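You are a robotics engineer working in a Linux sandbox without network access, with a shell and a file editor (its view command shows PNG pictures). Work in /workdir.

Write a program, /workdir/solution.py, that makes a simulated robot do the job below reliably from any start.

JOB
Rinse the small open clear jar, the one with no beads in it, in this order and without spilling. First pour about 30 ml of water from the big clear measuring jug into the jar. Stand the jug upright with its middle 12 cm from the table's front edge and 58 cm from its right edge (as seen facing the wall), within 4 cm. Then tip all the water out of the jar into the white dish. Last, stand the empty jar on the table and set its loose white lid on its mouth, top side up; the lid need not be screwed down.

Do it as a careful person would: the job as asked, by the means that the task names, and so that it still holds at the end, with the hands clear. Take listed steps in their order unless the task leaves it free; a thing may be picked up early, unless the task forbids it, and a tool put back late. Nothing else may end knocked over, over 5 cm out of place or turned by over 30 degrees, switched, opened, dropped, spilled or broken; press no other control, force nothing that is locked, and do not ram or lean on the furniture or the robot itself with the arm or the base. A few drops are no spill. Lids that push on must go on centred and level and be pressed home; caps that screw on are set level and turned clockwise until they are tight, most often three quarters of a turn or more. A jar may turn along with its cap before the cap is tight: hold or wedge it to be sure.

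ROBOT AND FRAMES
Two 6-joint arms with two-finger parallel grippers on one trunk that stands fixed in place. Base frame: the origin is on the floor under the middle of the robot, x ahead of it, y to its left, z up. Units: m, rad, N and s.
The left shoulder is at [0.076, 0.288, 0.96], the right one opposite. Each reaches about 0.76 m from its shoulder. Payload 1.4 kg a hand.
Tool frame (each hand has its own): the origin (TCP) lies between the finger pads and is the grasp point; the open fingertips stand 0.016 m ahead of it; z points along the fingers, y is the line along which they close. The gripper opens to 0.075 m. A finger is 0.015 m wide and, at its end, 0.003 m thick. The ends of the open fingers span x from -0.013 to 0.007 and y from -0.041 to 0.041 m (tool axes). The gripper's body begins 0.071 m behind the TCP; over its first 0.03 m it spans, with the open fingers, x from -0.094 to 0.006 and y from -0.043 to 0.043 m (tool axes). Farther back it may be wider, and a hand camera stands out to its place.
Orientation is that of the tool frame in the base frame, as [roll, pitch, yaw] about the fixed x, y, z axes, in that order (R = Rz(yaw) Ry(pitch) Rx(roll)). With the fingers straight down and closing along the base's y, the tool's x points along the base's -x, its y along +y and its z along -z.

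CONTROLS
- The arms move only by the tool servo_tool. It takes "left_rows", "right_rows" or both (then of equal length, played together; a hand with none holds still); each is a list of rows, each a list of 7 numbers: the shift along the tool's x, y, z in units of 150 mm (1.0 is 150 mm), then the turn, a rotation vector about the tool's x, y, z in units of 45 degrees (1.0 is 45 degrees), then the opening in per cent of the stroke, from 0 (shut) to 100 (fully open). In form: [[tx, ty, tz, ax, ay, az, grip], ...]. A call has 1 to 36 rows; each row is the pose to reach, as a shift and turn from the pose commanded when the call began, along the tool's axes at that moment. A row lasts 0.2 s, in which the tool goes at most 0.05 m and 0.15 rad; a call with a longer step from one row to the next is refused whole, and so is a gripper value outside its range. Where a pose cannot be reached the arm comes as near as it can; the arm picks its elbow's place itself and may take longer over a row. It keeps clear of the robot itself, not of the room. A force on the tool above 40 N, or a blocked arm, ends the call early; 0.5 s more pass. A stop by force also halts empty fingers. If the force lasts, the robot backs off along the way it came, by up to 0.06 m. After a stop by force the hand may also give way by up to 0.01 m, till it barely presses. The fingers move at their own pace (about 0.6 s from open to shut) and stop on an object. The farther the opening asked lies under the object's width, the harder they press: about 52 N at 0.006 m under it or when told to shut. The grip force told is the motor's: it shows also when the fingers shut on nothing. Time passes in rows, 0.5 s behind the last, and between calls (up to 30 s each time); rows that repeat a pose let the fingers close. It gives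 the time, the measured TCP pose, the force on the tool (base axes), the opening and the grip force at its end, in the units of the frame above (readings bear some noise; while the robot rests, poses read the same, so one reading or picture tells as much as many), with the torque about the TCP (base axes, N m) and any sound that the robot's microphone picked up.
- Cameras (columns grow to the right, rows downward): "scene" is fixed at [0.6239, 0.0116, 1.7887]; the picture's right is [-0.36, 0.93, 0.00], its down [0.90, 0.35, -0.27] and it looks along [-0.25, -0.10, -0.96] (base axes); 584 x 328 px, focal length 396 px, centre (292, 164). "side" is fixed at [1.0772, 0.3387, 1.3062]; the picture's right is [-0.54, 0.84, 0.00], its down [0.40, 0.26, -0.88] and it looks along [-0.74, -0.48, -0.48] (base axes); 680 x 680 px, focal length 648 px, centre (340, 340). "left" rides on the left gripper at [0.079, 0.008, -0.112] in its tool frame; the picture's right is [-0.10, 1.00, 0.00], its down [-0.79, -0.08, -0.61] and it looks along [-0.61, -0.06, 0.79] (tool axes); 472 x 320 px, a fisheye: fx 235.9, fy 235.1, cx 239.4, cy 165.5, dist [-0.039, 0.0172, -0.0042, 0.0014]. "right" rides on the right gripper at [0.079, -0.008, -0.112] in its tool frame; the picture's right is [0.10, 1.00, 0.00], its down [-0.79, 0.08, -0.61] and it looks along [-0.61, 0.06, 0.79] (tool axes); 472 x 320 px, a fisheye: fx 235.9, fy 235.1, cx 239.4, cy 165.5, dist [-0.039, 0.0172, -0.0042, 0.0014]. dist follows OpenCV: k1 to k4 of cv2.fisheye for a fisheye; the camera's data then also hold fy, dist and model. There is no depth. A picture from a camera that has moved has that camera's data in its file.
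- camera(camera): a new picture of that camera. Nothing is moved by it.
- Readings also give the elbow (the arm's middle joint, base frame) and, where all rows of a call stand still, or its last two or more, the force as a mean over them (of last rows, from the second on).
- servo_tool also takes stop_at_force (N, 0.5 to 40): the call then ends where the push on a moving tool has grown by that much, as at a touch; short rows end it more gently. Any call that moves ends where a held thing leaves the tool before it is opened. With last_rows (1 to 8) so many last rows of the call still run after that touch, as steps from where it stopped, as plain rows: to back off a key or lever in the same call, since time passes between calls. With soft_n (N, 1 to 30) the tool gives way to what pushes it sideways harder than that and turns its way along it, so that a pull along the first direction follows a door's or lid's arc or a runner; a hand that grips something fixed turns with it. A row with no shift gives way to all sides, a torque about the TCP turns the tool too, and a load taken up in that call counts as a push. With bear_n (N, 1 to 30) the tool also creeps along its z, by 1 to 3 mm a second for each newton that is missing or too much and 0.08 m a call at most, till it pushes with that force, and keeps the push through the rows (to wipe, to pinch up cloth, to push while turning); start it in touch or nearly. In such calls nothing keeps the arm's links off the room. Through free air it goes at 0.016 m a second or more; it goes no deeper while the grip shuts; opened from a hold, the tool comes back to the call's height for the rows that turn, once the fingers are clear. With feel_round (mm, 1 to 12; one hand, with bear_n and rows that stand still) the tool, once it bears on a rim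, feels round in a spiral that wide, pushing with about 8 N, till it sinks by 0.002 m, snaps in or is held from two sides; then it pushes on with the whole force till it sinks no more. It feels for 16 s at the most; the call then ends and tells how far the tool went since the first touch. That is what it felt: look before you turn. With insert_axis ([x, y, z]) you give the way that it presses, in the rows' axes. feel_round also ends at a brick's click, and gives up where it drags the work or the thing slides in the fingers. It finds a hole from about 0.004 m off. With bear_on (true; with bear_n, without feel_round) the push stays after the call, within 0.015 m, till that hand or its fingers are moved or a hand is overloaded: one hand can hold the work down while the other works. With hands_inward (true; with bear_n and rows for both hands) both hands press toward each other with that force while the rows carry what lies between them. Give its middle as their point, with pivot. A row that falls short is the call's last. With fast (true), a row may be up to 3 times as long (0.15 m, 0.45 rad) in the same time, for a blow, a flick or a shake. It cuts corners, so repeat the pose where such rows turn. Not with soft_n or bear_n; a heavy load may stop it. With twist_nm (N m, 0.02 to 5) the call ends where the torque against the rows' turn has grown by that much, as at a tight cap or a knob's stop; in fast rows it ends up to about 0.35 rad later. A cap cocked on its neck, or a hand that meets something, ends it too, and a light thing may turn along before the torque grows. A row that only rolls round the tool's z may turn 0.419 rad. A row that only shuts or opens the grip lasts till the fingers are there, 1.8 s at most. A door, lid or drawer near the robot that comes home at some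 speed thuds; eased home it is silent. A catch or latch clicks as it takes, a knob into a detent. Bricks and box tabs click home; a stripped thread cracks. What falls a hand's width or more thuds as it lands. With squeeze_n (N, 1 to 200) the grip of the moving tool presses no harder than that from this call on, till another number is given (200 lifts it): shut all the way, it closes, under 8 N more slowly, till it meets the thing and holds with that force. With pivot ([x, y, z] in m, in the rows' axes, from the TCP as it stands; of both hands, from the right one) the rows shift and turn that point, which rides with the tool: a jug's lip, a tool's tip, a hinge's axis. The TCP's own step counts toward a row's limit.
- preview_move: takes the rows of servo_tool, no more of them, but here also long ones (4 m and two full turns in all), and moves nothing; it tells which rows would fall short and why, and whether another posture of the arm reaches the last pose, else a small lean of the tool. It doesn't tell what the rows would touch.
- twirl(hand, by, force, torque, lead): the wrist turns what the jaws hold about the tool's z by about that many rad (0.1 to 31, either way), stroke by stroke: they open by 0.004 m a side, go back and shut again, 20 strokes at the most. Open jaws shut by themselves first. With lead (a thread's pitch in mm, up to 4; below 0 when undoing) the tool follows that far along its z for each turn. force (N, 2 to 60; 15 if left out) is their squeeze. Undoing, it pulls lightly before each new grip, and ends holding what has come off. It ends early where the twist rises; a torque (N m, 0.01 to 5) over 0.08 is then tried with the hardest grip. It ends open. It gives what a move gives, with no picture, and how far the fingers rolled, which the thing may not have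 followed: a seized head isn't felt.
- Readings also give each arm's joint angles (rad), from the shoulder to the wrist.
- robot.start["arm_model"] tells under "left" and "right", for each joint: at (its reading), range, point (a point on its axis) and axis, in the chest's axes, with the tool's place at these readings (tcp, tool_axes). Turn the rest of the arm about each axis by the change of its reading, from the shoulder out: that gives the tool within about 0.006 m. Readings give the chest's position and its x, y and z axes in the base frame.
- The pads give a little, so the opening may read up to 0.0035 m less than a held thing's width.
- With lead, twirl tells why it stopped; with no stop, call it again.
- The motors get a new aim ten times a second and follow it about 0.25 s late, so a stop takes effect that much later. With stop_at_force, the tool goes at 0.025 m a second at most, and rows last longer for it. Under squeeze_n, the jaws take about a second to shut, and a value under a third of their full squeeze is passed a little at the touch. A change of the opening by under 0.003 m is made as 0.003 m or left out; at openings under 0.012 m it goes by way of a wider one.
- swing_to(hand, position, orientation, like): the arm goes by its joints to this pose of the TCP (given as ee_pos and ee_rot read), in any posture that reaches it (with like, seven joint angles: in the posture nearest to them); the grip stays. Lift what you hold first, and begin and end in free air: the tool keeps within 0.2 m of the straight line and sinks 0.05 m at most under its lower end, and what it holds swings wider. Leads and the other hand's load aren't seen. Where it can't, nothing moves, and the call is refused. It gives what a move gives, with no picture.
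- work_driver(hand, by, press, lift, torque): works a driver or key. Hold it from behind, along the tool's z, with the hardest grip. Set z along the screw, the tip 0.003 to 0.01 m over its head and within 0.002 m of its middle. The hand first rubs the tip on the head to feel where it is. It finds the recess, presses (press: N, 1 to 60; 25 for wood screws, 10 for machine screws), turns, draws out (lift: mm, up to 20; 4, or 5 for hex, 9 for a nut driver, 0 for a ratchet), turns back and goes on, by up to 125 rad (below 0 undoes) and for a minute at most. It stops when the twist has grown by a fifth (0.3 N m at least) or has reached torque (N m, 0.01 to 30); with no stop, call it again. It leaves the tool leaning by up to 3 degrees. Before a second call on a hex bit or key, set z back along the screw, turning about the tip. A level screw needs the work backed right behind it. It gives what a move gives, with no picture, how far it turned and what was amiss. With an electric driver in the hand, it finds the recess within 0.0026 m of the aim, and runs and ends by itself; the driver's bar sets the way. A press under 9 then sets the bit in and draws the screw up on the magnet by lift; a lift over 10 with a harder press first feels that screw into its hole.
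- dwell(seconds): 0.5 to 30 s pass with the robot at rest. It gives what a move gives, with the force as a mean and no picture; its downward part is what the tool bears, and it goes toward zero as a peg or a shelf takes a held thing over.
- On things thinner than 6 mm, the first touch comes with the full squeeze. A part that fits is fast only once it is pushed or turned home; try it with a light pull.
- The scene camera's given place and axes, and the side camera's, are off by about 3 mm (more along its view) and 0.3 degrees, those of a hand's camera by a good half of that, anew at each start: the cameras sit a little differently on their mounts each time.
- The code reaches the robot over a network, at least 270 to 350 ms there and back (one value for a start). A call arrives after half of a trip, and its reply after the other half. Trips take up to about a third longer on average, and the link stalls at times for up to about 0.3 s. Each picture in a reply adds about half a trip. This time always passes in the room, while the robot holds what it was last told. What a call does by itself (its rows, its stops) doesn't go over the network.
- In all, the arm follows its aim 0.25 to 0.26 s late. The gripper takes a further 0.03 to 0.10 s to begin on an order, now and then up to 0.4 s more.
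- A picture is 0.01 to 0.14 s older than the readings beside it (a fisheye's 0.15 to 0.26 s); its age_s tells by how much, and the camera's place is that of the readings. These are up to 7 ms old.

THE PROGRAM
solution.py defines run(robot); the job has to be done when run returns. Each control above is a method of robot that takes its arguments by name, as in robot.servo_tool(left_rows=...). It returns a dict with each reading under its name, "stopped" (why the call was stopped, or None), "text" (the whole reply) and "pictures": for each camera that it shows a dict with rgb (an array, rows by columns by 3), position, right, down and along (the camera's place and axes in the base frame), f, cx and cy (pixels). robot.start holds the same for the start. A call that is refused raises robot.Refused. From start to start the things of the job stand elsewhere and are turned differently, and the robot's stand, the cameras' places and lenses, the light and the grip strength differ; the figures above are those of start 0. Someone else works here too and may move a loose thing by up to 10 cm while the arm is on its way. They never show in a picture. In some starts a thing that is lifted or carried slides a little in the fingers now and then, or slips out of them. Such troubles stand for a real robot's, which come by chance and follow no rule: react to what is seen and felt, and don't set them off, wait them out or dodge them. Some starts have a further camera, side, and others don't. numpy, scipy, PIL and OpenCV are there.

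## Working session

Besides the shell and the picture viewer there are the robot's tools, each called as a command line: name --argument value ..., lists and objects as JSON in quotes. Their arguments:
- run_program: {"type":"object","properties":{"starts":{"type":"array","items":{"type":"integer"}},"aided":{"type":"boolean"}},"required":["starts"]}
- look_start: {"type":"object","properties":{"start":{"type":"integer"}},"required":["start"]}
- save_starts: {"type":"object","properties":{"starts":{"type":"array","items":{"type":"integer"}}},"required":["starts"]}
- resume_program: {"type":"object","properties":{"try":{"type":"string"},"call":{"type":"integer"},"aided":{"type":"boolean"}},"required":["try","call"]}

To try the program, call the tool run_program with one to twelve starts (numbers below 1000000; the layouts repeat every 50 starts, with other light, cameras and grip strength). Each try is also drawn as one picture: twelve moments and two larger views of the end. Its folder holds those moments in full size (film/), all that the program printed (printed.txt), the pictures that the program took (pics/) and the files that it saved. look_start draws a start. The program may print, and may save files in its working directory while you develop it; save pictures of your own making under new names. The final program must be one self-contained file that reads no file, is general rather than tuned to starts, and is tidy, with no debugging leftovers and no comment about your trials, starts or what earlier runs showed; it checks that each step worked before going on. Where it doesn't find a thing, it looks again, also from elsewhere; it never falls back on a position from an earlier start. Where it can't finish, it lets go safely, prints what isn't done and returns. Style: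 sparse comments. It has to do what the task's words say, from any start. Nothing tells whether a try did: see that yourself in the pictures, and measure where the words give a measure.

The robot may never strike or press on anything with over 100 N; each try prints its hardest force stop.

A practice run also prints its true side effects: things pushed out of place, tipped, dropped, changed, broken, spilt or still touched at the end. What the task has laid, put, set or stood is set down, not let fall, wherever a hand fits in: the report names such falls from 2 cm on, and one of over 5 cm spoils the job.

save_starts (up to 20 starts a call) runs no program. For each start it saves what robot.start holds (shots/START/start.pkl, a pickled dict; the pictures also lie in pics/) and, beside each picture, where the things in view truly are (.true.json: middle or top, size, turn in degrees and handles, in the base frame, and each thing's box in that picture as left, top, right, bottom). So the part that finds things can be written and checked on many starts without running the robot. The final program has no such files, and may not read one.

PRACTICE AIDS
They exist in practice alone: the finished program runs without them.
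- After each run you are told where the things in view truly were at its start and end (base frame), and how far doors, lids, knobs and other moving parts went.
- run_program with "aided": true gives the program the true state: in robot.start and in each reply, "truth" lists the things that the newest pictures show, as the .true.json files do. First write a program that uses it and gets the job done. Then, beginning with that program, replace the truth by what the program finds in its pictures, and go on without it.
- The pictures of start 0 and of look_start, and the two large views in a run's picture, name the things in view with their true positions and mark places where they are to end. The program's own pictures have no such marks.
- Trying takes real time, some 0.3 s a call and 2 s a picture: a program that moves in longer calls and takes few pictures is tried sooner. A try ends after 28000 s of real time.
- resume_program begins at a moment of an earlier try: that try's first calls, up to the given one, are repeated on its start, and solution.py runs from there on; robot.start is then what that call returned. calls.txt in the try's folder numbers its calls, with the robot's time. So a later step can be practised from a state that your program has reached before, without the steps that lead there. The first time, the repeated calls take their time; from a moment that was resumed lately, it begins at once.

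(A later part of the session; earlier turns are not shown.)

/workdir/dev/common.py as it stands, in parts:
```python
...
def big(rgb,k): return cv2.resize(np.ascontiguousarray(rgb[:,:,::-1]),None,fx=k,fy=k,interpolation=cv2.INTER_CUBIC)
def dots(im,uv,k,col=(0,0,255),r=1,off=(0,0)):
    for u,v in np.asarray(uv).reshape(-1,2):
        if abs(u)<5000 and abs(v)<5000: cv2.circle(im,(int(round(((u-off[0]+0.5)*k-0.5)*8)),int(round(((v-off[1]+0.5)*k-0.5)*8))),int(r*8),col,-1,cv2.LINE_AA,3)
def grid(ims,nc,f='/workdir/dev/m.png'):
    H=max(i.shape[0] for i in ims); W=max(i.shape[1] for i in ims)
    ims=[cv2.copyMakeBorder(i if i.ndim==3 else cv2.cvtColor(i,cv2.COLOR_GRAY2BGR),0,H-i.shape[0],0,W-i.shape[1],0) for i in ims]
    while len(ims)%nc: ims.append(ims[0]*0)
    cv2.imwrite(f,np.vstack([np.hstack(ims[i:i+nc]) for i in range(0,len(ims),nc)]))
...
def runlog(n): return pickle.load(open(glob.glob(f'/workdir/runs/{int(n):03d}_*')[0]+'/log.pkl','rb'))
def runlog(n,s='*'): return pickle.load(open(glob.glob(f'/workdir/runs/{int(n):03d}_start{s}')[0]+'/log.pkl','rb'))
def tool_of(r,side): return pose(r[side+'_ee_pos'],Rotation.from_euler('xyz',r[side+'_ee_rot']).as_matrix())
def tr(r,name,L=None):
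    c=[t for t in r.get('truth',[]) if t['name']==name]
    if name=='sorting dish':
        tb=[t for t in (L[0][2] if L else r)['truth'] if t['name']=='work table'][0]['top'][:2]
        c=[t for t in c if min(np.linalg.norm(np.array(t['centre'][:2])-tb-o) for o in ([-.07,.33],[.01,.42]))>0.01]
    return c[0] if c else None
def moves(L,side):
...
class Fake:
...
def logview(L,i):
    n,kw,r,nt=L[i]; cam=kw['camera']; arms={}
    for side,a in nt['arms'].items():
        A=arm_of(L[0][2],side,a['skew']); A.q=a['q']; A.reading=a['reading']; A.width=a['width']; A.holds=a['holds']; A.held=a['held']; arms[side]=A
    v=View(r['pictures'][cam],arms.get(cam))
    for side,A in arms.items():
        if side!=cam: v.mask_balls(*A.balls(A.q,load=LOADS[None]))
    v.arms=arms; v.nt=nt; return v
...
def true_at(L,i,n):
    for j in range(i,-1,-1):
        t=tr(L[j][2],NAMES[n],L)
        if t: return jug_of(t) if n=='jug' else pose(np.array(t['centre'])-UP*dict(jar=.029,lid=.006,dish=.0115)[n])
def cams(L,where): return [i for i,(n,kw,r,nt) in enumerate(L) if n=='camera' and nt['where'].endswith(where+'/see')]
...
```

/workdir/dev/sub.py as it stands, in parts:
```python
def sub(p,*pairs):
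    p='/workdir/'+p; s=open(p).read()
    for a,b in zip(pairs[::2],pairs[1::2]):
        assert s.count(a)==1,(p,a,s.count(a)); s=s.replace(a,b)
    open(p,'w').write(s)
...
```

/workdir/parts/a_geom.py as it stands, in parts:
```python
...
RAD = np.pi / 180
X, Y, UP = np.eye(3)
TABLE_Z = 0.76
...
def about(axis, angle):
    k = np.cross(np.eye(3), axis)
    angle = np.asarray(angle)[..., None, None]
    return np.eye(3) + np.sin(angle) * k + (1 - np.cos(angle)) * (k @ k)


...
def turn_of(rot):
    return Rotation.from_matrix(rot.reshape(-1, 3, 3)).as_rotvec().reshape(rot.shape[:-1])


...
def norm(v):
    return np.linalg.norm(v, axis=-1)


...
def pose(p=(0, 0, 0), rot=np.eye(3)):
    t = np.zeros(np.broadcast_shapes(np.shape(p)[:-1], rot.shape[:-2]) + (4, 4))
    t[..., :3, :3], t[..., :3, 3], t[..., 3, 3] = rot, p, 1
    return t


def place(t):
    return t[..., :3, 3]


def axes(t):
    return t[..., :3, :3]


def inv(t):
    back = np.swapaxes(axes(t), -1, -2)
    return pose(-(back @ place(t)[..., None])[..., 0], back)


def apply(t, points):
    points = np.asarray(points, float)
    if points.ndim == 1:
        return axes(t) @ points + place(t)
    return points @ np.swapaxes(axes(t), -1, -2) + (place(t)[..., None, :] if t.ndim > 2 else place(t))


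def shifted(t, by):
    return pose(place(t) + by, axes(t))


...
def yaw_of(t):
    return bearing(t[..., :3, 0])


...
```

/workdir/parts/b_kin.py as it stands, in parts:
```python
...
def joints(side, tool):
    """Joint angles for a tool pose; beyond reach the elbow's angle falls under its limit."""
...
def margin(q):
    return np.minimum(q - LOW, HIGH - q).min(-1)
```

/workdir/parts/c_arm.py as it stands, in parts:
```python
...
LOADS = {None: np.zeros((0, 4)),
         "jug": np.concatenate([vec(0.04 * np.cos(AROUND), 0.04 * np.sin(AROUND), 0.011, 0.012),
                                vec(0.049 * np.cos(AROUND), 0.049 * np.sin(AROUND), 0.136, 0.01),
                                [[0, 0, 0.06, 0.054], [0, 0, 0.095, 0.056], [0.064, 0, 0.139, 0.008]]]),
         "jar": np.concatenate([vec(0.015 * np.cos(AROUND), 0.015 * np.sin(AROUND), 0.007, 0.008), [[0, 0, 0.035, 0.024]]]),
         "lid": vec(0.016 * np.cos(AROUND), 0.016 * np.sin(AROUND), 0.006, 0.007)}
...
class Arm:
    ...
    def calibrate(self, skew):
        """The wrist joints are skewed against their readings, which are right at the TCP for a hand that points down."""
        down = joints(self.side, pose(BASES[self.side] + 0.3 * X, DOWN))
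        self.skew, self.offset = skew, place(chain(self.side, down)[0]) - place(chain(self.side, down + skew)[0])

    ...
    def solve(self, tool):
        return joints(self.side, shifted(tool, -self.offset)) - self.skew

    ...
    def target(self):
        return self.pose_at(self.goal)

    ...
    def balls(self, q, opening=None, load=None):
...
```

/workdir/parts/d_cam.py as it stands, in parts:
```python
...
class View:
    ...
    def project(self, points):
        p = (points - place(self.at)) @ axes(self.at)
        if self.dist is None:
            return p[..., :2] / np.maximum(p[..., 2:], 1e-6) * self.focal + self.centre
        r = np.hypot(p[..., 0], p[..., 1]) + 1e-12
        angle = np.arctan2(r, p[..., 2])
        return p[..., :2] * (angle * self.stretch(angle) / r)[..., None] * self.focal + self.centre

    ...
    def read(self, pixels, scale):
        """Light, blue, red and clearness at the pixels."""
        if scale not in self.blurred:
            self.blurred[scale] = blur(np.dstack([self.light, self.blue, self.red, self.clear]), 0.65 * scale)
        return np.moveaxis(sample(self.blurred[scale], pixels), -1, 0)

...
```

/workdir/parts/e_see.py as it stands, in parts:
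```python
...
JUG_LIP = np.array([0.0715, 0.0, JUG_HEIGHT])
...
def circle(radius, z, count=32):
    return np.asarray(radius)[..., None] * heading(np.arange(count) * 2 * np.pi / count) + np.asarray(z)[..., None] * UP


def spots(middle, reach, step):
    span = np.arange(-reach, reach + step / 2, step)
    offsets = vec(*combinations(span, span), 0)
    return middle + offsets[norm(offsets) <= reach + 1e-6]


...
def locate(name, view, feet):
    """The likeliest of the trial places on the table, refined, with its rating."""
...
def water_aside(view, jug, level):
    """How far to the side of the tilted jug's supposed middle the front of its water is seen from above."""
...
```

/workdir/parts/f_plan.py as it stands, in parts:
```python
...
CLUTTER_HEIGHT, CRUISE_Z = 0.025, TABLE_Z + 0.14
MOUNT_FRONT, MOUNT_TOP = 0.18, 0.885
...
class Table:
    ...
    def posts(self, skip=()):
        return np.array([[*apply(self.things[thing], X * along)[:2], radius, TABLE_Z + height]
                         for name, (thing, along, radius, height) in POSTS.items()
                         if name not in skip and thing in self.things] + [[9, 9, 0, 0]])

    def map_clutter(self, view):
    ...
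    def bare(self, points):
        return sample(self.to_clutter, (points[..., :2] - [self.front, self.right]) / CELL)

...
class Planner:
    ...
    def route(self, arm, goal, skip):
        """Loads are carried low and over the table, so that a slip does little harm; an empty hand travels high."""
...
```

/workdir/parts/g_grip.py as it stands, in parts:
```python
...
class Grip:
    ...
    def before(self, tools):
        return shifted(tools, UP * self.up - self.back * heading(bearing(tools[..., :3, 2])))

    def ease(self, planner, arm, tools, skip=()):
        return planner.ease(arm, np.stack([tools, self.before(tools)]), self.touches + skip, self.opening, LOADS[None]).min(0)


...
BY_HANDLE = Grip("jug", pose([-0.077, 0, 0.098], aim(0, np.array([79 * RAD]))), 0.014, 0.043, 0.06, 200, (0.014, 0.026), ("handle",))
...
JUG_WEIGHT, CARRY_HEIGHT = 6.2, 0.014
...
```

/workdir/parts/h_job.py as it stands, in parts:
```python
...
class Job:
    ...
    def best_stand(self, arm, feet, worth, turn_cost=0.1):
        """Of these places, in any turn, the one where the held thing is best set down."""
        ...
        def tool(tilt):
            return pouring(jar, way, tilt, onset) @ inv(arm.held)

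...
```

```bash
cd /workdir; cat dev/hooks.py dev/mk.sh dev/lg.sh dev/sub.py; cat dev/common.py
```

```text
import pickle as _pk, sys as _sys
np.set_printoptions(precision=1,suppress=True,linewidth=200,legacy='1.25')
LOG=[]; TXT=[]; TRUE={}; JOB=[]; CLK=[0]
def say(*a): TXT.append('%d t%.0f '%(len(LOG)-1,CLK[0])+' '.join(str(x) for x in a))
def _where():
    f=_sys._getframe(2); out=[]
    while f:
        if isinstance(f.f_locals.get('self'),Job) and not f.f_code.co_name.startswith('_'): out.append(f.f_code.co_name)
        f=f.f_back
    return '/'.join(out[::-1])
def _jug(t):
    c=np.array(t['centre']); h=np.array(t['handles'][0]); v=c-h
    yaw=np.arctan2(v[1],v[0]); pitch=np.arctan2(-v[2],np.hypot(v[0],v[1]))-np.arctan2(0.0075,0.0805)
    y2=t['yaw']*RAD+np.pi
    if t['tilt']>45 or (t['tilt']==0 and abs(wrap(y2-yaw))<0.03): yaw=y2
    if t['tilt']==0: pitch=0
    rot=about(UP,yaw)@about(Y,pitch)
    return pose(c-rot@[-0.0145,0,0.0725],rot)
def _truth(r):
    if 'truth' not in r: return
    tb=[t for t in LOG[0][2]['truth'] if t['name']=='work table'][0]['top'][:2]
    for t in r['truth']:
        n={'water jug':'jug','spare bead jar':'jar','jar lid':'lid','sorting dish':'dish'}.get(t['name'])
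        if n=='dish' and min(np.linalg.norm(np.array(t['centre'][:2])-tb-o) for o in ([-.07,.33],[.01,.42]))<0.01: continue
        if n:
            p=_jug(t) if n=='jug' else pose(np.array(t['centre'])-UP*dict(jar=.029,lid=.006,dish=.0115)[n])
            if n in TRUE and apart(p,TRUE[n])>0.02 and JOB and n in JOB[0].things and apart(JOB[0].things[n],p)>0.02 and apart(JOB[0].things[n],TRUE[n])<0.015: say('*** MOVED',n,(place(p)-place(TRUE[n]))*1e3)
            TRUE[n]=p; TRUE[n+'_tilt']=t['tilt']
class Spy:
    def __init__(s,r): s._r=r; s.start=r.start; s.Refused=r.Refused; LOG.append(('start',{},r.start,{})); _truth(r.start)
    def __getattr__(s,n):
        f=getattr(s._r,n)
        def g(**kw):
            r=f(**kw); CLK[0]=r.get('clock',CLK[0]); nt={'where':_where()}
            if JOB:
                nt['things']={k:v.copy() for k,v in JOB[0].things.items()}; nt['level']=JOB[0].level
                nt['arms']={a.side:dict(q=a.q.copy(),goal=a.goal.copy(),skew=a.skew.copy(),bias=a.bias.copy(),held=a.held.copy(),holds=a.holds,weight=a.weight,tool=a.tool,reading=a.reading,width=a.width) for a in JOB[0].arms}
            LOG.append((n,kw,r,nt)); _truth(r)
            if 'out of reach' in r.get('text','') or r.get('stopped'): say('!!',r.get('stopped'),nt['where'])
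            for l in r.get('text','').split('\n'):
                if 'sound' in l or 'heard' in l: say('SOUND',l[:100])
            return r
        return g
def _wrap(cls,name,after):
    f=getattr(cls,name) if cls else globals()[name]
    def g(*a,**k):
        try: out=f(*a,**k)
        except Trouble as e:
            if not hasattr(e,'said'): e.said=1; say('TROUBLE in',name,':',e)
            raise
        after(out,*a,**k); return out
    setattr(cls,name,g) if cls else globals().__setitem__(name,g)
def _err(n,p): return (place(p)-place(TRUE[n]))*1e3 if n in TRUE else place(p)*1e3
_init=Job.__init__
def _i(s,r): _init(s,r); JOB.append(s)
Job.__init__=_i
_SC=[0]
_wrap(None,'locate',lambda o,*a:_SC.__setitem__(0,o[1]))
_FIT=[]
_wrap(None,'fit',lambda o,*a:_FIT.append(round(float(o[1]),2)))
def _fits(): o=list(_FIT); _FIT.clear(); return o
_wrap(Job,'prepare',lambda o,s:say('skew',s.left.skew[3:]/RAD,s.right.skew[3:]/RAD,'edges %.3f %.3f'%(s.table.front,s.table.right)))
_wrap(Job,'survey',lambda o,s,v:say('survey',{k:_err(k,p).round().tolist() for k,p in s.things.items()}))
_wrap(Job,'confirm',lambda o,s,n,v:say('confirm',n,o,'%.2f'%_SC[0],_err(n,s.things[n])))
_wrap(Job,'look_at_jug',lambda o,s,*a:say('jug',_err('jug',s.things['jug']),'yaw %.1f'%(wrap(yaw_of(s.things['jug'])-(yaw_of(TRUE['jug']) if TRUE else 0))/RAD),'level %.4f onset %.1f'%(s.level,brimming_tilt(s.level)/RAD)))
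_wrap(Job,'lift',lambda o,s,arm,g:say('lift',g.thing,arm.side,'w %.4f'%arm.width,'weight %.1f'%arm.weight,'track',(place(arm.tool)-place(arm.target))*1e3))
_wrap(Job,'set_down',lambda o,s,arm,w:say('set_down',place(w)*1e3))
_wrap(Job,'reach_for',lambda o,s,arm,g,*a:say('reach',g.thing,'track',(place(arm.tool)-place(arm.target))*1e3))
def _wj(o,s,*a):
    J=s.right.tool@s.right.held; t='tilt %.1f'%(np.arccos(J[2,2])/RAD)
    if TRUE: t+=' true %.1f lip err %s true lip-jar %s'%(np.arccos(TRUE['jug'][2,2])/RAD,(apply(J,JUG_LIP)-apply(TRUE['jug'],JUG_LIP))*1e3,(apply(TRUE['jug'],JUG_LIP)-place(TRUE['jar']))@about(UP,bearing(place(TRUE['jar'])-BASES['right']))*1e3)
    say('watch_jug',_fits(),t)
_wrap(Job,'watch_jug',_wj)
def _w(o,*a):
    s=JOB[0]; t=''
    if s.right.holds: t='tilt %.1f goal %.1f'%(np.arccos((s.right.tool@s.right.held)[2,2])/RAD,np.arccos((s.right.target@s.right.held)[2,2])/RAD)+(' true %.1f %s'%(np.arccos(TRUE['jug'][2,2])/RAD,(apply(TRUE['jug'],JUG_LIP)-place(TRUE['jar']))@about(UP,bearing(place(TRUE['jar'])-BASES['right']))*1e3) if TRUE else '')
    say('ml %.1f'%o,t)
_wrap(None,'water_in_jar',_w)
_wrap(Job,'watch_jar',lambda o,s,*a:say('watch_jar',o,_err('jar',s.things['jar'])))
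_wrap(None,'water_aside',lambda o,*a:say('aside %.1f'%(o*1e3)))
_wrap(Job,'lid_seen',lambda o,s,*a:say('lid_seen',_fits(),_err('lid',o),'tilt %.1f'%(np.arccos(min(1,o[2,2]))/RAD),'z %.1f'%((o[2,3]-s.things['jar'][2,3])*1e3),'like %.2f'%likeness('lid',a[0],place(o)[None])[0],TRUE and ('true',(place(TRUE['lid'])-place(TRUE['jar']))*1e3,TRUE['lid_tilt'])))
_wrap(Job,'set_lid',lambda o,s,*a:say('set_lid jar',_err('jar',s.things['jar'])))
for _n in ('fill','stand_jug','empty','cap','recover','turn_jug','move_jar'): _wrap(Job,_n,lambda o,s,n=_n:say('== end',n))
_run=run
def run(robot):
    try: _run(Spy(robot))
    finally:
        _pk.dump(LOG,open('log.pkl','wb')); open('log.txt','w').write('\n'.join(TXT)+'\n')
#!/bin/bash
cd /workdir
python3 - "$@" <<'P'
import glob,sys
src='\n\n\n'.join(open(f).read().strip('\n') for f in sorted(glob.glob('parts/*.py')))+'\n'
for a in sys.argv[1:]: src+=open('dev/%s.py'%a).read()
compile(src,'s','exec'); open('solution.py','w').write(src); print(len(src.split('\n')),'lines')
P
# lg.sh run start [pattern to drop]
grep -v -E " ml 0.0|== end (move_jar|recover)|${3:-zzzz}" /workdir/runs/0$1_start$2/log.txt | sed 's/  */ /g; s/\[ /[/g' | cut -c1-165
def sub(p,*pairs):
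    p='/workdir/'+p; s=open(p).read()
    for a,b in zip(pairs[::2],pairs[1::2]):
        assert s.count(a)==1,(p,a,s.count(a)); s=s.replace(a,b)
    open(p,'w').write(s)
def between(p,a,b,new):
    p='/workdir/'+p; s=open(p).read(); i=s.index(a); j=s.index(b,i) if b else len(s)
    open(p,'w').write(s[:i]+new+s[j:])
import pickle,json,glob,os,sys
for f in sorted(glob.glob('/workdir/parts/*.py')): exec(compile(open(f).read(),f,'exec'))
np.set_printoptions(legacy='1.25')
np.set_printoptions(precision=4,suppress=True,linewidth=180)
STARTS=sorted(int(x) for x in os.listdir('/workdir/shots') if os.path.exists(f'/workdir/shots/{x}/start.pkl'))
def load(s):
    d=pickle.load(open(f'/workdir/shots/{s}/start.pkl','rb')); T={}
    for f in glob.glob(f'/workdir/shots/{s}/pics/*.true.json'):
        for t in json.load(open(f))['things']:
            if t['name']=='sorting dish': T.setdefault('dishes',[]).append(t)
            else: T[t['name']]=t
    tb=np.array(T['work table']['top'][:2])
    T['sorting dish']=[t for t in T['dishes'] if min(np.linalg.norm(np.array(t['centre'][:2])-tb-o) for o in ([-.07,.33],[.01,.42]))>0.01][0]
    return d,T
def big(rgb,k): return cv2.resize(np.ascontiguousarray(rgb[:,:,::-1]),None,fx=k,fy=k,interpolation=cv2.INTER_CUBIC)
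def dots(im,uv,k,col=(0,0,255),r=1,off=(0,0)):
    for u,v in np.asarray(uv).reshape(-1,2):
        if abs(u)<5000 and abs(v)<5000: cv2.circle(im,(int(round(((u-off[0]+0.5)*k-0.5)*8)),int(round(((v-off[1]+0.5)*k-0.5)*8))),int(r*8),col,-1,cv2.LINE_AA,3)
def grid(ims,nc,f='/workdir/dev/m.png'):
    H=max(i.shape[0] for i in ims); W=max(i.shape[1] for i in ims)
    ims=[cv2.copyMakeBorder(i if i.ndim==3 else cv2.cvtColor(i,cv2.COLOR_GRAY2BGR),0,H-i.shape[0],0,W-i.shape[1],0) for i in ims]
    while len(ims)%nc: ims.append(ims[0]*0)
    cv2.imwrite(f,np.vstack([np.hstack(ims[i:i+nc]) for i in range(0,len(ims),nc)]))
def label(im,t): cv2.putText(im,str(t),(4,16),0,0.5,(0,255,255),1); return im
def runlog(n): return pickle.load(open(glob.glob(f'/workdir/runs/{int(n):03d}_*')[0]+'/log.pkl','rb'))
def runlog(n,s='*'): return pickle.load(open(glob.glob(f'/workdir/runs/{int(n):03d}_start{s}')[0]+'/log.pkl','rb'))
def tool_of(r,side): return pose(r[side+'_ee_pos'],Rotation.from_euler('xyz',r[side+'_ee_rot']).as_matrix())
def tr(r,name,L=None):
    c=[t for t in r.get('truth',[]) if t['name']==name]
    if name=='sorting dish':
        tb=[t for t in (L[0][2] if L else r)['truth'] if t['name']=='work table'][0]['top'][:2]
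        c=[t for t in c if min(np.linalg.norm(np.array(t['centre'][:2])-tb-o) for o in ([-.07,.33],[.01,.42]))>0.01]
    return c[0] if c else None
def moves(L,side):
    C=tool_of(L[0][2],side); q=joints(side,C); out=[]
    for i,(n,kw,r,nt) in enumerate(L):
        if n!='servo_tool': continue
        rows=kw.get(side+'_rows'); qn=joints(side,tool_of(r,side))
        if rows:
            path=[joints(side,C@pose(np.array(w[:3])*0.15,turn(np.array(w[3:6])*np.pi/4))) for w in rows]
            w=rows[-1]; C=C@pose(np.array(w[:3])*0.15,turn(np.array(w[3:6])*np.pi/4))
            out.append((i,np.array(path),q,qn))
        q=qn
    return out

def ring(radius,z,n=36): a=np.arange(n)*2*np.pi/n; return vec(radius*np.cos(a),radius*np.sin(a),z)
class Fake:
    def __init__(s,st): s.start=st
def arm_of(r,side,skew=None):
    A=Arm(Fake(r),side)
    if skew is not None: A.calibrate(skew)
    return A
def views(L,cam,skew=None):
    out=[]; last=L[0][2]
    for i,(n,kw,r,nt) in enumerate(L):
        if 'left_ee_pos' in r: last=r
        if cam in r.get('pictures',{}): out.append((i,View(r['pictures'][cam],arm_of(last,cam,skew) if cam in('left','right') else None),r))
    return out

def jug_of(t):
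    c=np.array(t['centre']); h=np.array(t['handles'][0]); v=c-h
    yaw=np.arctan2(v[1],v[0]); pitch=np.arctan2(-v[2],np.hypot(v[0],v[1]))-np.arctan2(0.0075,0.0805)
    y2=t['yaw']*RAD+np.pi
    if t['tilt']>45 or (t['tilt']==0 and abs(wrap(y2-yaw))<0.03): yaw=y2
    if t['tilt']==0: pitch=0
    rot=about(UP,yaw)@about(Y,pitch)
    return pose(c-rot@[-0.0145,0,0.0725],rot)
def things_of(T):
    return dict(jug=jug_of(T['water jug']),**{k:standing(*T[n]['centre'][:2]) for k,n in(('jar','spare bead jar'),('lid','jar lid'),('dish','sorting dish')) if n in T})
def plot(series,xr,yr,size=(400,160),title=''):
    im=np.full((size[1],size[0],3),255,'u1'); f=lambda x,y: np.stack([(np.asarray(x)-xr[0])/(xr[1]-xr[0])*size[0],(1-(np.asarray(y)-yr[0])/(yr[1]-yr[0]))*size[1]],-1).clip(-5000,5000).astype(np.int32)
    cv2.polylines(im,[f([0,0],yr)],False,(200,200,200)); cv2.polylines(im,[f(xr,[0,0])],False,(200,200,200))
    for x,y,col in series: cv2.polylines(im,[f(x,y)],False,col,1,cv2.LINE_AA)
    cv2.rectangle(im,(0,0),(size[0]-1,size[1]-1),(0,0,0)); cv2.putText(im,str(title),(4,14),0,0.45,(0,0,0),1); return im
COL={'left':(0,160,0),'right':(255,0,0),'scene':(0,0,255)}

def logview(L,i):
    n,kw,r,nt=L[i]; cam=kw['camera']; arms={}
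    for side,a in nt['arms'].items():
        A=arm_of(L[0][2],side,a['skew']); A.q=a['q']; A.reading=a['reading']; A.width=a['width']; A.holds=a['holds']; A.held=a['held']; arms[side]=A
    v=View(r['pictures'][cam],arms.get(cam))
    for side,A in arms.items():
        if side!=cam: v.mask_balls(*A.balls(A.q,load=LOADS[None]))
    v.arms=arms; v.nt=nt; return v
NAMES={'jug':'water jug','jar':'spare bead jar','lid':'jar lid','dish':'sorting dish'}
def true_at(L,i,n):
    for j in range(i,-1,-1):
        t=tr(L[j][2],NAMES[n],L)
        if t: return jug_of(t) if n=='jug' else pose(np.array(t['centre'])-UP*dict(jar=.029,lid=.006,dish=.0115)[n])
def cams(L,where): return [i for i,(n,kw,r,nt) in enumerate(L) if n=='camera' and nt['where'].endswith(where+'/see')]
def draw_jug(im,v,P,k,c,off=(0,0)):
    eyes=apply(inv(P),place(v.at))[None]; h=np.linspace(0.005,0.135,20)
    for pts in(jug_ring(np.array(JUG_HEIGHT),np.linspace(-np.pi,np.pi,60)),circle(.0505,.002,40),outline(h[:,None]*UP,eyes,jug_radius(h)[:,None]).reshape(-1,3),outline(HANDLE,eyes,np.array([0.005,0.0105,0.005])).reshape(-1,3)):
        dots(im,v.project(apply(P,pts)),k,c,0.7,off)
```

```bash
cd /workdir; bash dev/lg.sh 25 4 | head -30; echo ------; bash dev/lg.sh 25 2 " ml " | head -70
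```

```text
14 t33 survey {'jar': [-1.0, -1.0, 0.0], 'lid': [-2.0, -0.0, 0.0], 'dish': [-2.0, -0.0, -1.0], 'jug': [-3.0, -2.0, 2.0]}
14 t33 skew [-4.9 -1.4 -1.7] [1.1 -0.2 7.6] edges 0.299 -0.692
16 t41 confirm jug True 0.57 [-0.1 -0.6 0.4]
18 t44 confirm jug True 0.52 [-1.9 3.3 -0.5]
18 t44 jug [0.1 1.4 -1.9] yaw 1.1 level 0.0365 onset 61.8
21 t57 confirm jar True 0.57 [2.3 -7.1 1.5]
22 t61 reach jar track [-2.7 -0.2 0.4]
24 t66 lift jar left w 0.0444 weight 0.0 track [-3.9 0.3 -9.5]
28 t73 set_down [509. 40. 760.]
30 t77 confirm jar True 0.42 [2.6 -7.1 2.2]
32 t80 confirm jar True 0.45 [2.8 -11.7 1.7]
32 t80 watch_jar True [0.2 -8.9 3.4]
34 t90 TROUBLE in reach_for : the jug has been moved
38 t106 survey {'lid': [-2.0, -0.0, 0.0], 'dish': [-2.0, -0.0, -1.0], 'jug': [0.0, 1.0, -2.0], 'jar': [0.0, -9.0, 3.0]}
40 t114 confirm jar True 0.54 [1.2 -6.7 3.2]
42 t117 confirm jar True 0.43 [2.9 -12. 1. ]
42 t117 watch_jar True [-0.7 -8.1 3.4]
44 t127 TROUBLE in reach_for : the jug has been moved
48 t142 survey {'lid': [-2.0, -0.0, 0.0], 'dish': [-2.0, -0.0, -1.0], 'jug': [0.0, 1.0, -2.0], 'jar': [-1.0, -8.0, 3.0]}
50 t150 confirm jar True 0.38 [2. -7.5 3. ]
52 t154 confirm jar True 0.36 [1.3 -10.4 2.5]
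52 t154 watch_jar True [-0. -9. 3.4]
54 t164 TROUBLE in reach_for : the jug has been moved
58 t180 survey {'lid': [-2.0, -0.0, 0.0], 'dish': [-2.0, -0.0, -1.0], 'jug': [0.0, 1.0, -2.0], 'jar': [-0.0, -9.0, 3.0]}
60 t188 confirm jar True 0.54 [0.6 -6.7 3.5]
62 t191 confirm jar True 0.44 [0.8 -9.4 3.4]
62 t191 watch_jar True [-0.8 -7.7 4.5]
64 t201 TROUBLE in reach_for : the jug has been moved
68 t216 survey {'lid': [-2.0, -0.0, 0.0], 'dish': [-2.0, -0.0, -1.0], 'jug': [0.0, 1.0, -2.0], 'jar': [-1.0, -8.0, 5.0]}
70 t224 confirm jar True 0.41 [2. -7.6 2.8]
------
13 t30 survey {'jar': [6.0, 5.0, -0.0], 'lid': [6.0, 6.0, 0.0], 'dish': [6.0, 5.0, -1.0], 'jug': [2.0, 4.0, 3.0]}
13 t30 skew [-0.1 0.7 0.9] [0.6 2.4 -2.3] edges 0.303 -0.738
15 t38 confirm jug True 0.55 [1.4 -0.6 0.1]
17 t41 confirm jug True 0.59 [-2.7 2.4 -3.2]
17 t41 jug [0.7 2. -2.3] yaw -0.8 level 0.0339 onset 63.0
20 t54 confirm jar True 0.52 [-0.7 -6.1 0.4]
22 t58 confirm jar True 0.42 [4.1 -8.8 1.3]
22 t58 watch_jar True [-0.6 -6. 3.8]
25 t71 reach jug track [0.2 0.2 1.6]
28 t76 lift jug right w 0.0050 weight 5.7 track [0.7 0.8 1.9]
33 t93 set_down [476.7 -244.2 757.2]
35 t100 confirm jug True 0.60 [-0.6 1.6 -2.4]
37 t104 confirm jug True 0.60 [-1.9 1.2 -4.7]
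37 t104 jug [-3.2 1.5 0.3] yaw 0.0 level 0.0354 onset 62.2
37 t104 == end turn_jug
39 t111 confirm jar True 0.65 [2.9 -6.4 3. ]
41 t117 confirm jar True 0.56 [2.6 -7.9 2.4]
41 t117 watch_jar True [2.3 -7.8 2.6]
44 t127 reach jug track [0.6 0. 1.1]
47 t132 lift jug right w 0.0042 weight 6.2 track [1.1 -1.3 1.7]
52 t143 set_down [473.3 -233.8 759.8]
54 t149 confirm jug True 0.57 [-0.6 1. -0.2]
56 t152 confirm jug True 0.55 [-5.7 3.4 -1.4]
56 t152 jug [-2.1 3.1 -1.5] yaw -0.2 level 0.0355 onset 62.2
56 t152 == end turn_jug
58 t159 confirm jar True 0.66 [2.7 -6.3 2.7]
60 t167 confirm jar True 0.51 [3. -8.4 1.8]
60 t167 watch_jar True [1.8 -7.7 2.5]
62 t172 !! None fill/reach_for
62 t172 TROUBLE in reach_for : the right arm stopped: out of reach
63 t173 !! None recover/park
63 t173 TROUBLE in recover : the left arm stopped: out of reach
65 t175 !! None recover/park
65 t175 TROUBLE in recover : the left arm stopped: out of reach
66 t177 !! None recover/park
66 t177 TROUBLE in recover : the left arm stopped: out of reach
69 t188 survey {'jar': [2.0, -8.0, 2.0], 'lid': [6.0, 6.0, 0.0], 'dish': [6.0, 5.0, -1.0], 'jug': [-2.0, 3.0, -1.0]}
71 t197 confirm jar True 0.47 [0.1 -6.8 1.2]
73 t201 confirm jar True 0.49 [2.2 -8. 2.4]
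73 t201 watch_jar True [0.1 -6.7 3.6]
77 t211 reach jug track [0.7 1.2 1.6]
80 t217 lift jug right w 0.0199 weight 4.2 track [2.6 0.6 4.7]
84 t229 aside -5.5
84 t229 watch_jug [0.7, 0.64, 0.41] tilt 16.2 true 16.6 lip err [0.4 -8.5 5.2] true lip-jar [-24.9 -18.4 146. ]
87 t235 aside 2.5
87 t235 watch_jug [0.81, 0.79, 0.58] tilt 43.1 true 41.7 lip err [0.1 -7.1 3.9] true lip-jar [-15.4 0.6 106.9]
90 t240 aside 25.0
90 t240 watch_jug [0.46, 0.29, 0.29] tilt 54.7 true 52.2 lip err [-20.4 8. 6.9] true lip-jar [-1.9 -0.7 88.5]
93 t244 aside 0.0
93 t244 watch_jug [0.33, 0.18, 0.26] tilt 57.3 true 55.5 lip err [-23.7 9.4 10. ] true lip-jar [7.3 -21.9 75.2]
125 t276 == end fill
132 t294 set_down [426. -152.8 760. ]
135 t304 confirm jug False 0.59 [11.5 6.2 0. ]
135 t304 TROUBLE in stand_jug : the jug does not stand at its place
138 t306 survey {'jar': [0.0, -7.0, 4.0], 'lid': [6.0, 6.0, 0.0], 'dish': [6.0, 5.0, -1.0], 'jug': [12.0, 6.0, 0.0]}
141 t315 confirm jug True 0.55 [-2.5 1.7 -1.5]
143 t318 confirm jug True 0.61 [-4.6 2.4 -4.4]
143 t318 jug [-3. 3.1 -1.9] yaw -0.9 level 0.0344 onset 62.6
146 t329 reach jug track [-0.4 0.7 0. ]
149 t335 lift jug right w 0.0193 weight 5.8 track [4.2 1. 6.5]
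154 t344 set_down [426. -152.8 760. ]
157 t354 confirm jug True 0.69 [11.5 7.7 0.3]
157 t354 == end stand_jug
159 t359 confirm dish True 0.62 [-0.3 -2.9 1.1]
161 t363 confirm jar True 0.44 [2. -5.9 2.5]
162 t367 reach jar track [-0.6 0.8 2.6]
164 t371 lift jar left w 0.0451 weight 0.0 track [-0.4 1.4 -1.6]
166 t380 confirm dish True 0.50 [5.7 3.9 1.1]
174 t412 set_down [378. 20. 760.]
175 t412 confirm jar True 0.64 [-1.1 -3.6 1.5]
```

```bash
cd /workdir; ls runs | grep -E "^02[345]"; cat > dev/t1.py <<'E'
exec(open('/workdir/dev/common.py').read())
for run,s in [(25,0),(25,1),(25,2),(25,3),(25,6)]:
    L=runlog(run,s); I=[i for i in cams(L,'watch_jug') if L[i][1]['camera']=='scene']
    j=[i for i in cams(L,'fill') if L[i][1]['camera']=='scene' and i<I[0]][-1]
    v0=logview(L,j); jar=place(v0.nt['things']['jar']); fa,sc=locate('jar',v0,spots(jar,.015,.003))
    print(run,s,'jar from above %.2f'%sc,(fa-place(true_at(L,j,'jar')))*1e3,'cam',place(v0.at))
    for i in I[:4]:
        v=logview(L,i); v.at=shifted(v.at,jar-fa); A=v.arms['right']; th=A.tool@A.held
        a=water_aside(v,th,v.nt['level']); T=true_at(L,i+1,'jug'); tj=place(true_at(L,i+1,'jar'))
        need=((apply(T,JUG_LIP)-tj)-(apply(th,JUG_LIP)-jar))@th[:3,1]
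        print('   tilt %.0f aside %.1f needed %.1f  true lateral %.1f roll %.1f'%(np.arccos(th[2,2])/RAD,a*1e3,need*1e3,(apply(T,JUG_LIP)-tj)@th[:3,1]*1e3,np.arcsin(th[2,1])/RAD))
E
python3 dev/t1.py
```

```text
023_start1
024_start0
024_start1
024_start21
025_start0
025_start1
025_start2
025_start3
025_start4
025_start6
25 0 jar from above 0.63 [-3.7068  3.4099  4.1357] cam [0.6239 0.0116 1.7887]
   tilt 15 aside -2.5 needed -1.2  true lateral -2.5 roll -0.2
   tilt 40 aside 0.5 needed 1.3  true lateral 1.9 roll 0.1
   tilt 53 aside 0.0 needed 0.7  true lateral 1.3 roll -0.1
   tilt 58 aside -0.5 needed 1.1  true lateral 1.5 roll -0.1
25 1 jar from above 0.42 [0.2788 1.0333 1.3228] cam [0.6862 0.1531 1.7708]
   tilt 15 aside -0.5 needed -1.3  true lateral -1.2 roll -0.3
   tilt 37 aside -3.5 needed -2.5  true lateral -2.5 roll 0.2
   tilt 51 aside 2.0 needed 6.7  true lateral 2.1 roll -0.0
   tilt 56 aside -1.0 needed 1.6  true lateral 0.3 roll -0.1
25 2 jar from above 0.68 [4.5405 4.2099 3.4858] cam [ 0.1855 -0.1786  1.8034]
   tilt 15 aside -5.5 needed -4.3  true lateral -9.2 roll 0.3
   tilt 41 aside 2.5 needed 2.7  true lateral 6.6 roll 0.6
   tilt 53 aside 25.0 needed -0.3  true lateral 0.3 roll 0.2
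   tilt 58 aside 0.0 needed -28.8  true lateral -22.7 roll 0.3
25 3 jar from above 0.33 [-1.2226  4.6753  1.8936] cam [ 0.1862 -0.1655  1.7845]
   tilt 15 aside 5.5 needed 7.5  true lateral 6.8 roll -0.6
   tilt 40 aside 4.5 needed 7.7  true lateral 7.4 roll 0.1
   tilt 53 aside -25.0 needed 1.4  true lateral 2.2 roll 0.2
   tilt 58 aside 3.0 needed 24.0  true lateral 19.4 roll -0.8
25 6 jar from above 0.57 [-2.6227  2.9084  2.9447] cam [ 0.5207 -0.2452  1.7525]
   tilt 14 aside -4.0 needed -8.4  true lateral -8.4 roll 0.1
   tilt 38 aside -4.0 needed -8.2  true lateral -9.4 roll 0.2
   tilt 51 aside 1.0 needed -2.8  true lateral -5.2 roll -0.2
   tilt 56 aside 25.0 needed -6.0  true lateral -5.3 roll 0.0
```

```bash
cd /workdir; cat > dev/t2.py <<'E'
exec(open('/workdir/dev/common.py').read())
L=runlog(25,2)
for i in (62,63,65,66):
    n,kw,r,nt=L[i]; print(i,[l for l in r['text'].split('\n') if 'reach' in l])
    for side in('left','right'): print('  ',side,nt['arms'][side]['goal'],joints(side,tool_of(r,side)),r[side+'_ee_pos'])
for side in('left','right'):
  for i,path,q,qn in moves(L,side):
    if i in(60,59,62,63,65,66,67): print(side,i,'margin',margin(path).round(2))
E
python3 dev/t2.py; bash dev/lg.sh 25 0 " ml " | sed -n '/end fill/,/end stand_jug/p'
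```

```text
62 ['right hand out of reach, approached as far as the arm can: row 16 (row 16: the arm would meet the other arm; short by 0.017 m and 0.087 rad)']
   left [-0.871   0.1239  2.2365  0.0158  0.3666  0.3519] [-0.8751  0.1269  2.237   0.0135  0.3657  0.3511] [0.3516, 0.0215, 0.8914]
   right [ 0.8644  0.2724  2.5351 -0.3704 -1.3616 -0.8204] [ 0.755   0.1906  2.1011  0.2472 -1.0653 -0.7096] [0.4182, -0.1437, 0.9357]
63 ['left hand out of reach, approached as far as the arm can: row 1 (row 1: the arm would meet the other arm; short by 0.007 m and 0.017 rad)']
   left [-0.871   0.1091  2.2212  0.0459  0.3666  0.3519] [-0.8765  0.126   2.2366  0.0187  0.3703  0.3521] [0.3511, 0.0223, 0.8913]
   right [ 0.7511  0.1906  2.1011  0.2472 -1.0653 -0.7096] [ 0.7552  0.1909  2.1007  0.2476 -1.0655 -0.7099] [0.4182, -0.1436, 0.9357]
65 ['left hand out of reach, approached as far as the arm can: row 1 (row 1: the arm would meet the other arm; short by 0.004 m and 0.017 rad)']
   left [ 0.9602 -0.1081  1.8326  1.2264 -0.0229 -0.0671] [-0.8769  0.1042  2.211   0.0638  0.3675  0.3455] [0.3513, 0.0215, 0.9025]
   right [ 0.7511  0.1906  2.1011  0.2472 -1.0653 -0.7096] [ 0.7552  0.1909  2.1007  0.2476 -1.0655 -0.7099] [0.4182, -0.1436, 0.9357]
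66 ['left hand out of reach, approached as far as the arm can: row 3 (row 3: the arm would meet the other arm; short by 0.015 m and 0.035 rad)']
   left [ 0.9602 -0.1081  1.8326  1.2264 -0.0229 -0.0671] [-0.8502  0.094   2.2086  0.0673  0.3616  0.3365] [0.3586, 0.0285, 0.9066]
   right [ 0.7511  0.1906  2.1011  0.2472 -1.0653 -0.7096] [ 0.7554  0.1907  2.1009  0.2479 -1.0656 -0.7103] [0.4181, -0.1436, 0.9357]
left 59 margin [0.21 0.22 0.24 0.27 0.3  0.34 0.39 0.44 0.49 0.55 0.62 0.68 0.75 0.82 0.89 0.96 1.03 1.1  1.16 1.1  1.04 0.99 0.94 0.9  0.87 0.84 0.82 0.82]
left 63 margin [0.83 0.84]
left 65 margin [0.87 0.87 0.88 0.89 0.9  0.91 0.93 0.94 0.96 0.98 1.   1.   0.94 0.88 0.81 0.75 0.68 0.62 0.56 0.5  0.45 0.4  0.36 0.32 0.3  0.28 0.28]
left 66 margin [ 0.28  0.27  0.27  0.26  0.25  0.24  0.22  0.2   0.17  0.12  0.06 -0.01 -0.12 -0.3  -0.51 -0.61 -0.71 -0.86 -1.02 -1.17 -1.3  -1.42 -1.52 -1.59 -1.65 -1.68 -1.69]
left 67 margin [-1.74 -1.78 -1.83 -1.9  -2.   -2.12 -2.27 -2.44 -2.64 -2.87 -3.13 -4.   -5.55 -5.84 -6.1  -6.35 -6.6  -6.83 -7.04 -7.23 -7.39 -7.52 -7.63 -7.7  -7.76 -7.79 -7.8 ]
right 62 margin [0.27 0.29 0.32 0.37 0.43 0.49 0.57 0.65 0.74 0.83 0.8  0.71 0.63 0.54 0.46 0.38 0.3  0.23 0.18 0.17 0.17 0.17 0.17 0.17]
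118 t216 == end fill
120 t223 TROUBLE in set_down : no free way for the right arm
126 t239 set_down [612. -240. 760.]
130 t251 survey {'lid': [-4.0, 5.0, -0.0], 'dish': [-4.0, 5.0, -0.0], 'jar': [-0.0, -4.0, 4.0], 'jug': [6.0, -15.0, 1.0]}
133 t259 confirm jug True 0.59 [2.1 0.9 -4.4]
135 t263 confirm jug True 0.65 [6. -0.3 -6.9]
135 t263 jug [2.7 2.4 -1.7] yaw -0.1 level 0.0337 onset 63.0
138 t273 reach jug track [-1. 0.1 0.5]
141 t279 lift jug right w 0.0215 weight 4.2 track [5.1 0.8 14.9]
146 t290 set_down [520. -158.8 760. ]
149 t299 confirm jug True 0.77 [-4.2 1.2 0.4]
149 t299 == end stand_jug
```

```bash
cd /workdir; cat >> dev/common.py <<'E'
def job_at(L,i):
    """A Job in the state noted with call i (before that call's reply was taken)."""
    J=Job(Fake(L[0][2])); nt=L[i][3]; J.things.update({k:v.copy() for k,v in nt['things'].items()}); J.level=nt['level']
    for A in J.arms:
        a=nt['arms'][A.side]; A.calibrate(a['skew'])
        for k in('q','goal','bias','held','holds','weight','reading','width'): setattr(A,k,a[k])
        A.opening=A.width
    tb=tr(L[0][2],'work table'); J.table.front=tb['top'][0]-tb['size'][0]/2 if tb else .3; J.table.right=tb['top'][1]-tb['size'][1]/2 if tb else -.7
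    k=[j for j in range(1,i) if L[j][0]=='camera' and L[j][1]['camera']=='scene' and L[j][3]['where'] in('prepare/see','recover/see')][-1]
    J.overview=logview(L,k); keep=dict(J.things); J.things.update(L[k+1][3]['things']); J.table.map_clutter(J.overview); J.things.clear(); J.things.update(keep)
    return J
def limits(J,arm,q,skip=(),opening=None,load=None):
    s=J.planner; centres,radii=arm.balls(q,opening,load); posts=s.table.posts(skip)
    aside=norm(centres[...,None,:2]-posts[:,:2])-posts[:,2]; above=centres[...,2:]-posts[:,3]
    things=(np.hypot(aside.clip(0),above.clip(0))+np.maximum(aside,above).clip(None,0)).min(-1); h=centres[...,2]-TABLE_Z
    o=[a for a in J.arms if a is not arm][0]; oc,orad=o.balls(o.q)
    G=dict(things=things,table=h+.014,clutter=np.maximum(h-CLUTTER_HEIGHT,s.table.bare(centres))+.022,mount=np.maximum(centres[...,0]-MOUNT_FRONT,centres[...,2]-MOUNT_TOP),other=(norm(centres[...,None,:]-oc)-orad).min(-1))
    for k,g in G.items(): print('%8s'%k,((g-radii).min(-1)*1e3).round().astype(int))
    print('  margin',(margin(q)*100).round().astype(int))
E
cat > dev/t2.py <<'E'
exec(open('/workdir/dev/common.py').read())
L=runlog(25,2); print(tr(L[0][2],'work table'))
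for i in (63,65,66,67):
    J=job_at(L,i); c,r=J.left.balls(J.left.q); c2,r2=J.right.balls(J.right.q); d=norm(c[:,None]-c2)-r[:,None]-r2
    k=np.unravel_index(d.argmin(),d.shape); print(i,d.min(),k,len(r),c[k[0]],c2[k[1]])
L=runlog(25,0); J=job_at(L,121); A=J.right; print({k:place(v) for k,v in J.things.items()},place(A.target@A.held),yaw_of(A.target@A.held)/RAD,J.jug_goal)
J=job_at(L,120); A=J.right; J.left.q=J.left.goal; J.grips[A]=BY_HANDLE
feet=spots(J.jug_goal,.016,.008); st=J.best_stand(A,feet,-20*norm(feet-J.jug_goal)); print(place(st),yaw_of(st)/RAD)
path,e=J.planner.route(A,shifted(st@pose(.006*X)@inv(A.held),UP*CARRY_HEIGHT),()); print(e); limits(J,A,path)
E
python3 dev/t2.py
```

```text
{'name': 'work table', 'top': [0.7, 0.0, 0.76], 'size': [1.44, 0.74], 'yaw': -90.0}
63 0.030796381771864258 (12, 17) 26 [ 0.3273 -0.0003  1.0073] [ 0.3003 -0.0764  1.0443]
65 0.02458521048981141 (12, 17) 26 [ 0.3247 -0.0023  1.0173] [ 0.3003 -0.0764  1.0443]
66 0.023899204119204737 (12, 17) 26 [ 0.3246 -0.0027  1.0182] [ 0.3003 -0.0764  1.0443]
67 0.030989962980714415 (12, 17) 26 [0.3314 0.004  1.0222] [ 0.3003 -0.0764  1.0443]
{'lid': array([0.4963, 0.1047, 0.76  ]), 'dish': array([0.4723, 0.1962, 0.7601]), 'jar': array([ 0.5188, -0.0363,  0.7641])} [ 0.4337 -0.137   0.7919] 49.77721598229349 [0.2  0.21 0.76]
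[0.2   0.218 0.76 ] 40.0
-6.10816647589924
  things [ 44  44  44  44  44  40  32  23   8   2  16  35  57  84 113 136 153 174 196 220 243 265 285 303 312 298 269 233 201 183 177 176]
   table [ 34  34  34  34  34  37  42  50  59  71  85 100 117 134 152 170 189 207 226 243 259 275 286 295 296 272 229 174 117  66  31  17]
 clutter [ 56  56  56  56  56  52  46  42  52  63  77  85 102 117 135 153 172 190 209 226 242 258 269 278 279 255 212 157 100  49  24  18]
   mount [  72   72   72   72   72   74   76   81   87   95  100  111  123  132  116   96   71   81   96  107  121  136  147  156  157  133   90   35  -22  -73 -108 -122]
   other [520 520 520 520 520 518 516 512 505 486 462 436 408 379 348 316 284 252 222 194 170 149 132 113  97  95 111 139 159 189 214 224]
  margin [32 32 32 32 32 33 34 37 41 46 52 58 64 69 73 75 77 79 82 86 91 83 76 71 66 63 61 49 26  8 -4 -8]
```

```bash
cd /workdir; python3 - <<'E'
exec(open('dev/sub.py').read())
sub('dev/common.py',"tb['top'][0]-tb['size'][0]/2 if","tb['top'][0]-tb['size'][1]/2-.03 if","tb['top'][1]-tb['size'][1]/2 if","tb['top'][1]-tb['size'][0]/2-.03 if")
E
sed -i '2,5d' dev/t2.py; python3 dev/t2.py; bash dev/lg.sh 25 0 " ml " | head -3
```

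```text
{'lid': array([0.4963, 0.1047, 0.76  ]), 'dish': array([0.4723, 0.1962, 0.7601]), 'jar': array([ 0.5188, -0.0363,  0.7641])} [ 0.4337 -0.137   0.7919] 49.77721598229349 [ 0.52 -0.17  0.76]
[ 0.536 -0.17   0.76 ] 50.0
-0.8213951270462791
  things [44 44 44 44 44 44 43 43 43 43 43 43 42 39 37 35 33 33 35 38 43 48 54 59 62 62 58 56 55 55 55 54]
   table [34 34 34 34 34 35 36 38 40 43 47 51 55 59 64 68 73 78 83 87 91 95 96 97 95 88 75 60 44 30 21 17]
 clutter [169 169 169 169 169 168 166 164 160 156 155 152 146 140 133 126 119 112 109 104 100  96  92  93  90  87  86  86  84  84  84  84]
   mount [72 72 72 72 72 72 72 72 71 71 70 69 68 67 66 64 67 72 77 82 86 89 92 95 97 97 84 78 82 85 87 88]
   other [520 520 520 520 520 520 520 521 522 523 524 525 526 527 529 530 532 534 536 538 541 544 547 549 552 557 564 571 577 583 588 590]
  margin [ 32  32  32  32  32  33  33  34  35  36  37  39  40  38  36  34  31  29  27  24  22  20  17  15  12   7   1  -5 -11 -16 -19 -21]
13 t30 survey {'jar': [-3.0, 5.0, 0.0], 'lid': [-4.0, 5.0, -0.0], 'dish': [-4.0, 5.0, -0.0], 'jug': [-2.0, 1.0, 2.0]}
13 t30 skew [-2.6 0.7 -2.7] [-1.2 -1.2 0.9] edges 0.397 -0.744
15 t38 confirm jug True 0.60 [0.3 0.6 -1.2]
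```

```bash
cd /workdir; cat >> dev/t2.py <<'E'
print(path[[0,15,-1]]); print(place(inv(A.held)),turn_of(axes(BY_HANDLE.poses[0])@axes(A.held))/RAD)
for yaw in range(-20,80,10):
    t=pose(J.jug_goal,about(UP,yaw*RAD))@inv(A.held); print(yaw,A.solve(t),J.planner.ease(A,t[None]),J.planner.ease(A,BY_HANDLE.before(t)[None],(),.06,LOADS[None]))
E
python3 dev/t2.py | tail -14; bash dev/lg.sh 25 0 " ml " | grep -E "watch_jug|lift jug"
```

```text
[[ 0.0521  0.165   2.7304 -1.04    0.8208  0.1754]
 [-0.02    0.311   2.5758 -1.1992  0.9124  0.0586]
 [-0.1429  0.8193  2.3646 -1.7413  1.0321 -0.1425]]
[-0.0653  0.0025  0.1001] [ 0.     15.5375  0.    ]
-20 [ 0.7036  0.8755  2.4023 -1.8448 -1.0256  0.1223] [-1.2351] [-1.5452]
-10 [ 0.6243  0.8522  2.5424 -1.916  -0.774   0.0655] [-1.5199] [-1.8533]
0 [ 0.5076  0.8519  2.6435 -1.994  -0.4843  0.0283] [-1.8321] [-2.3147]
10 [ 0.3581  0.8597  2.6987 -2.047  -0.1614 -0.0009] [-2.044] [-2.6832]
20 [ 0.1937  0.8606  2.7025 -2.0514  0.1765 -0.028 ] [-2.0614] [-2.7111]
30 [ 0.0406  0.8533  2.6546 -2.0053  0.503  -0.0571] [-1.8773] [-2.3785]
40 [-0.0815  0.8519  2.5596 -1.9306  0.7981 -0.0937] [-1.5785] [-1.9231]
50 [-0.1662  0.872   2.4244 -1.8596  1.0551 -0.1492] [-1.2946] [-1.6036]
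60 [-0.217   0.9284  2.2498 -1.8434  1.2761 -0.2605] [-1.2297] [-1.8735]
70 [-0.2407  1.0782  1.9742 -2.0934  1.4583 -0.6442] [-2.2295] [-7.5539]
37 t97 lift jug right w 0.0083 weight 5.8 track [0.1 2.2 -0.2]
58 t147 lift jug right w 0.0194 weight 5.7 track [5.4 1.5 7.1]
61 t153 watch_jug [0.17, 0.34, 0.32] tilt 25.4 true 24.3 lip err [1.8 -4. 4.4] true lip-jar [-31.9 -13.6 130.6]
64 t160 watch_jug [0.77, 0.78, 0.61] tilt 42.7 true 41.9 lip err [0.5 -4.7 5.1] true lip-jar [-16.2 -4. 106.6]
67 t165 watch_jug [0.77, 0.7, 0.45] tilt 53.5 true 52.2 lip err [0.7 -4.2 4.6] true lip-jar [-3.7 0.2 88.5]
70 t168 watch_jug [0.75, 0.68, 0.44] tilt 58.8 true 56.7 lip err [1.2 -5.1 2.9] true lip-jar [0.2 1.7 76.8]
141 t279 lift jug right w 0.0215 weight 4.2 track [5.1 0.8 14.9]
```

```bash
cd /workdir; cat > dev/t2.py <<'E'
exec(open('/workdir/dev/common.py').read())
L=runlog(25,4); ims=[]
for i in [j for j in cams(L,'reach_for') if L[j][1]['camera']=='scene'][:2]:
    v=logview(L,i); th=place(v.nt['things']['jug']); foot,sc=locate('jug',v,spots(th,.12,.003)); f2,s2=locate('jug',v,spots(th,.02,.003))
    print(i,th,foot-th,sc,f2-th,s2)
    im=big(v.rgb,4); im[cv2.resize(v.clear,None,fx=4,fy=4)<.5,1]//=2
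    dots(im,v.project(foot+circle(.05,.037)),4,(0,0,255),1.5); dots(im,v.project(th+circle(.05,.037)),4,(0,255,0),1.5)
    c=(v.project(th)*4).astype(int); ims.append(im[max(0,c[1]-220):c[1]+220,max(0,c[0]-280):c[0]+280])
grid(ims,2)
E
python3 dev/t2.py
```

```text
34 [ 0.3789 -0.2453  0.7576] [-0.01   -0.0518 -0.0001] 0.5261518356700023 [-0.0016 -0.0023  0.    ] 0.49952123515261654
44 [ 0.3789 -0.2453  0.7576] [-0.0108 -0.0506  0.    ] 0.5355630448785924 [-0.0016 -0.0023  0.0001] 0.512876095276943
```

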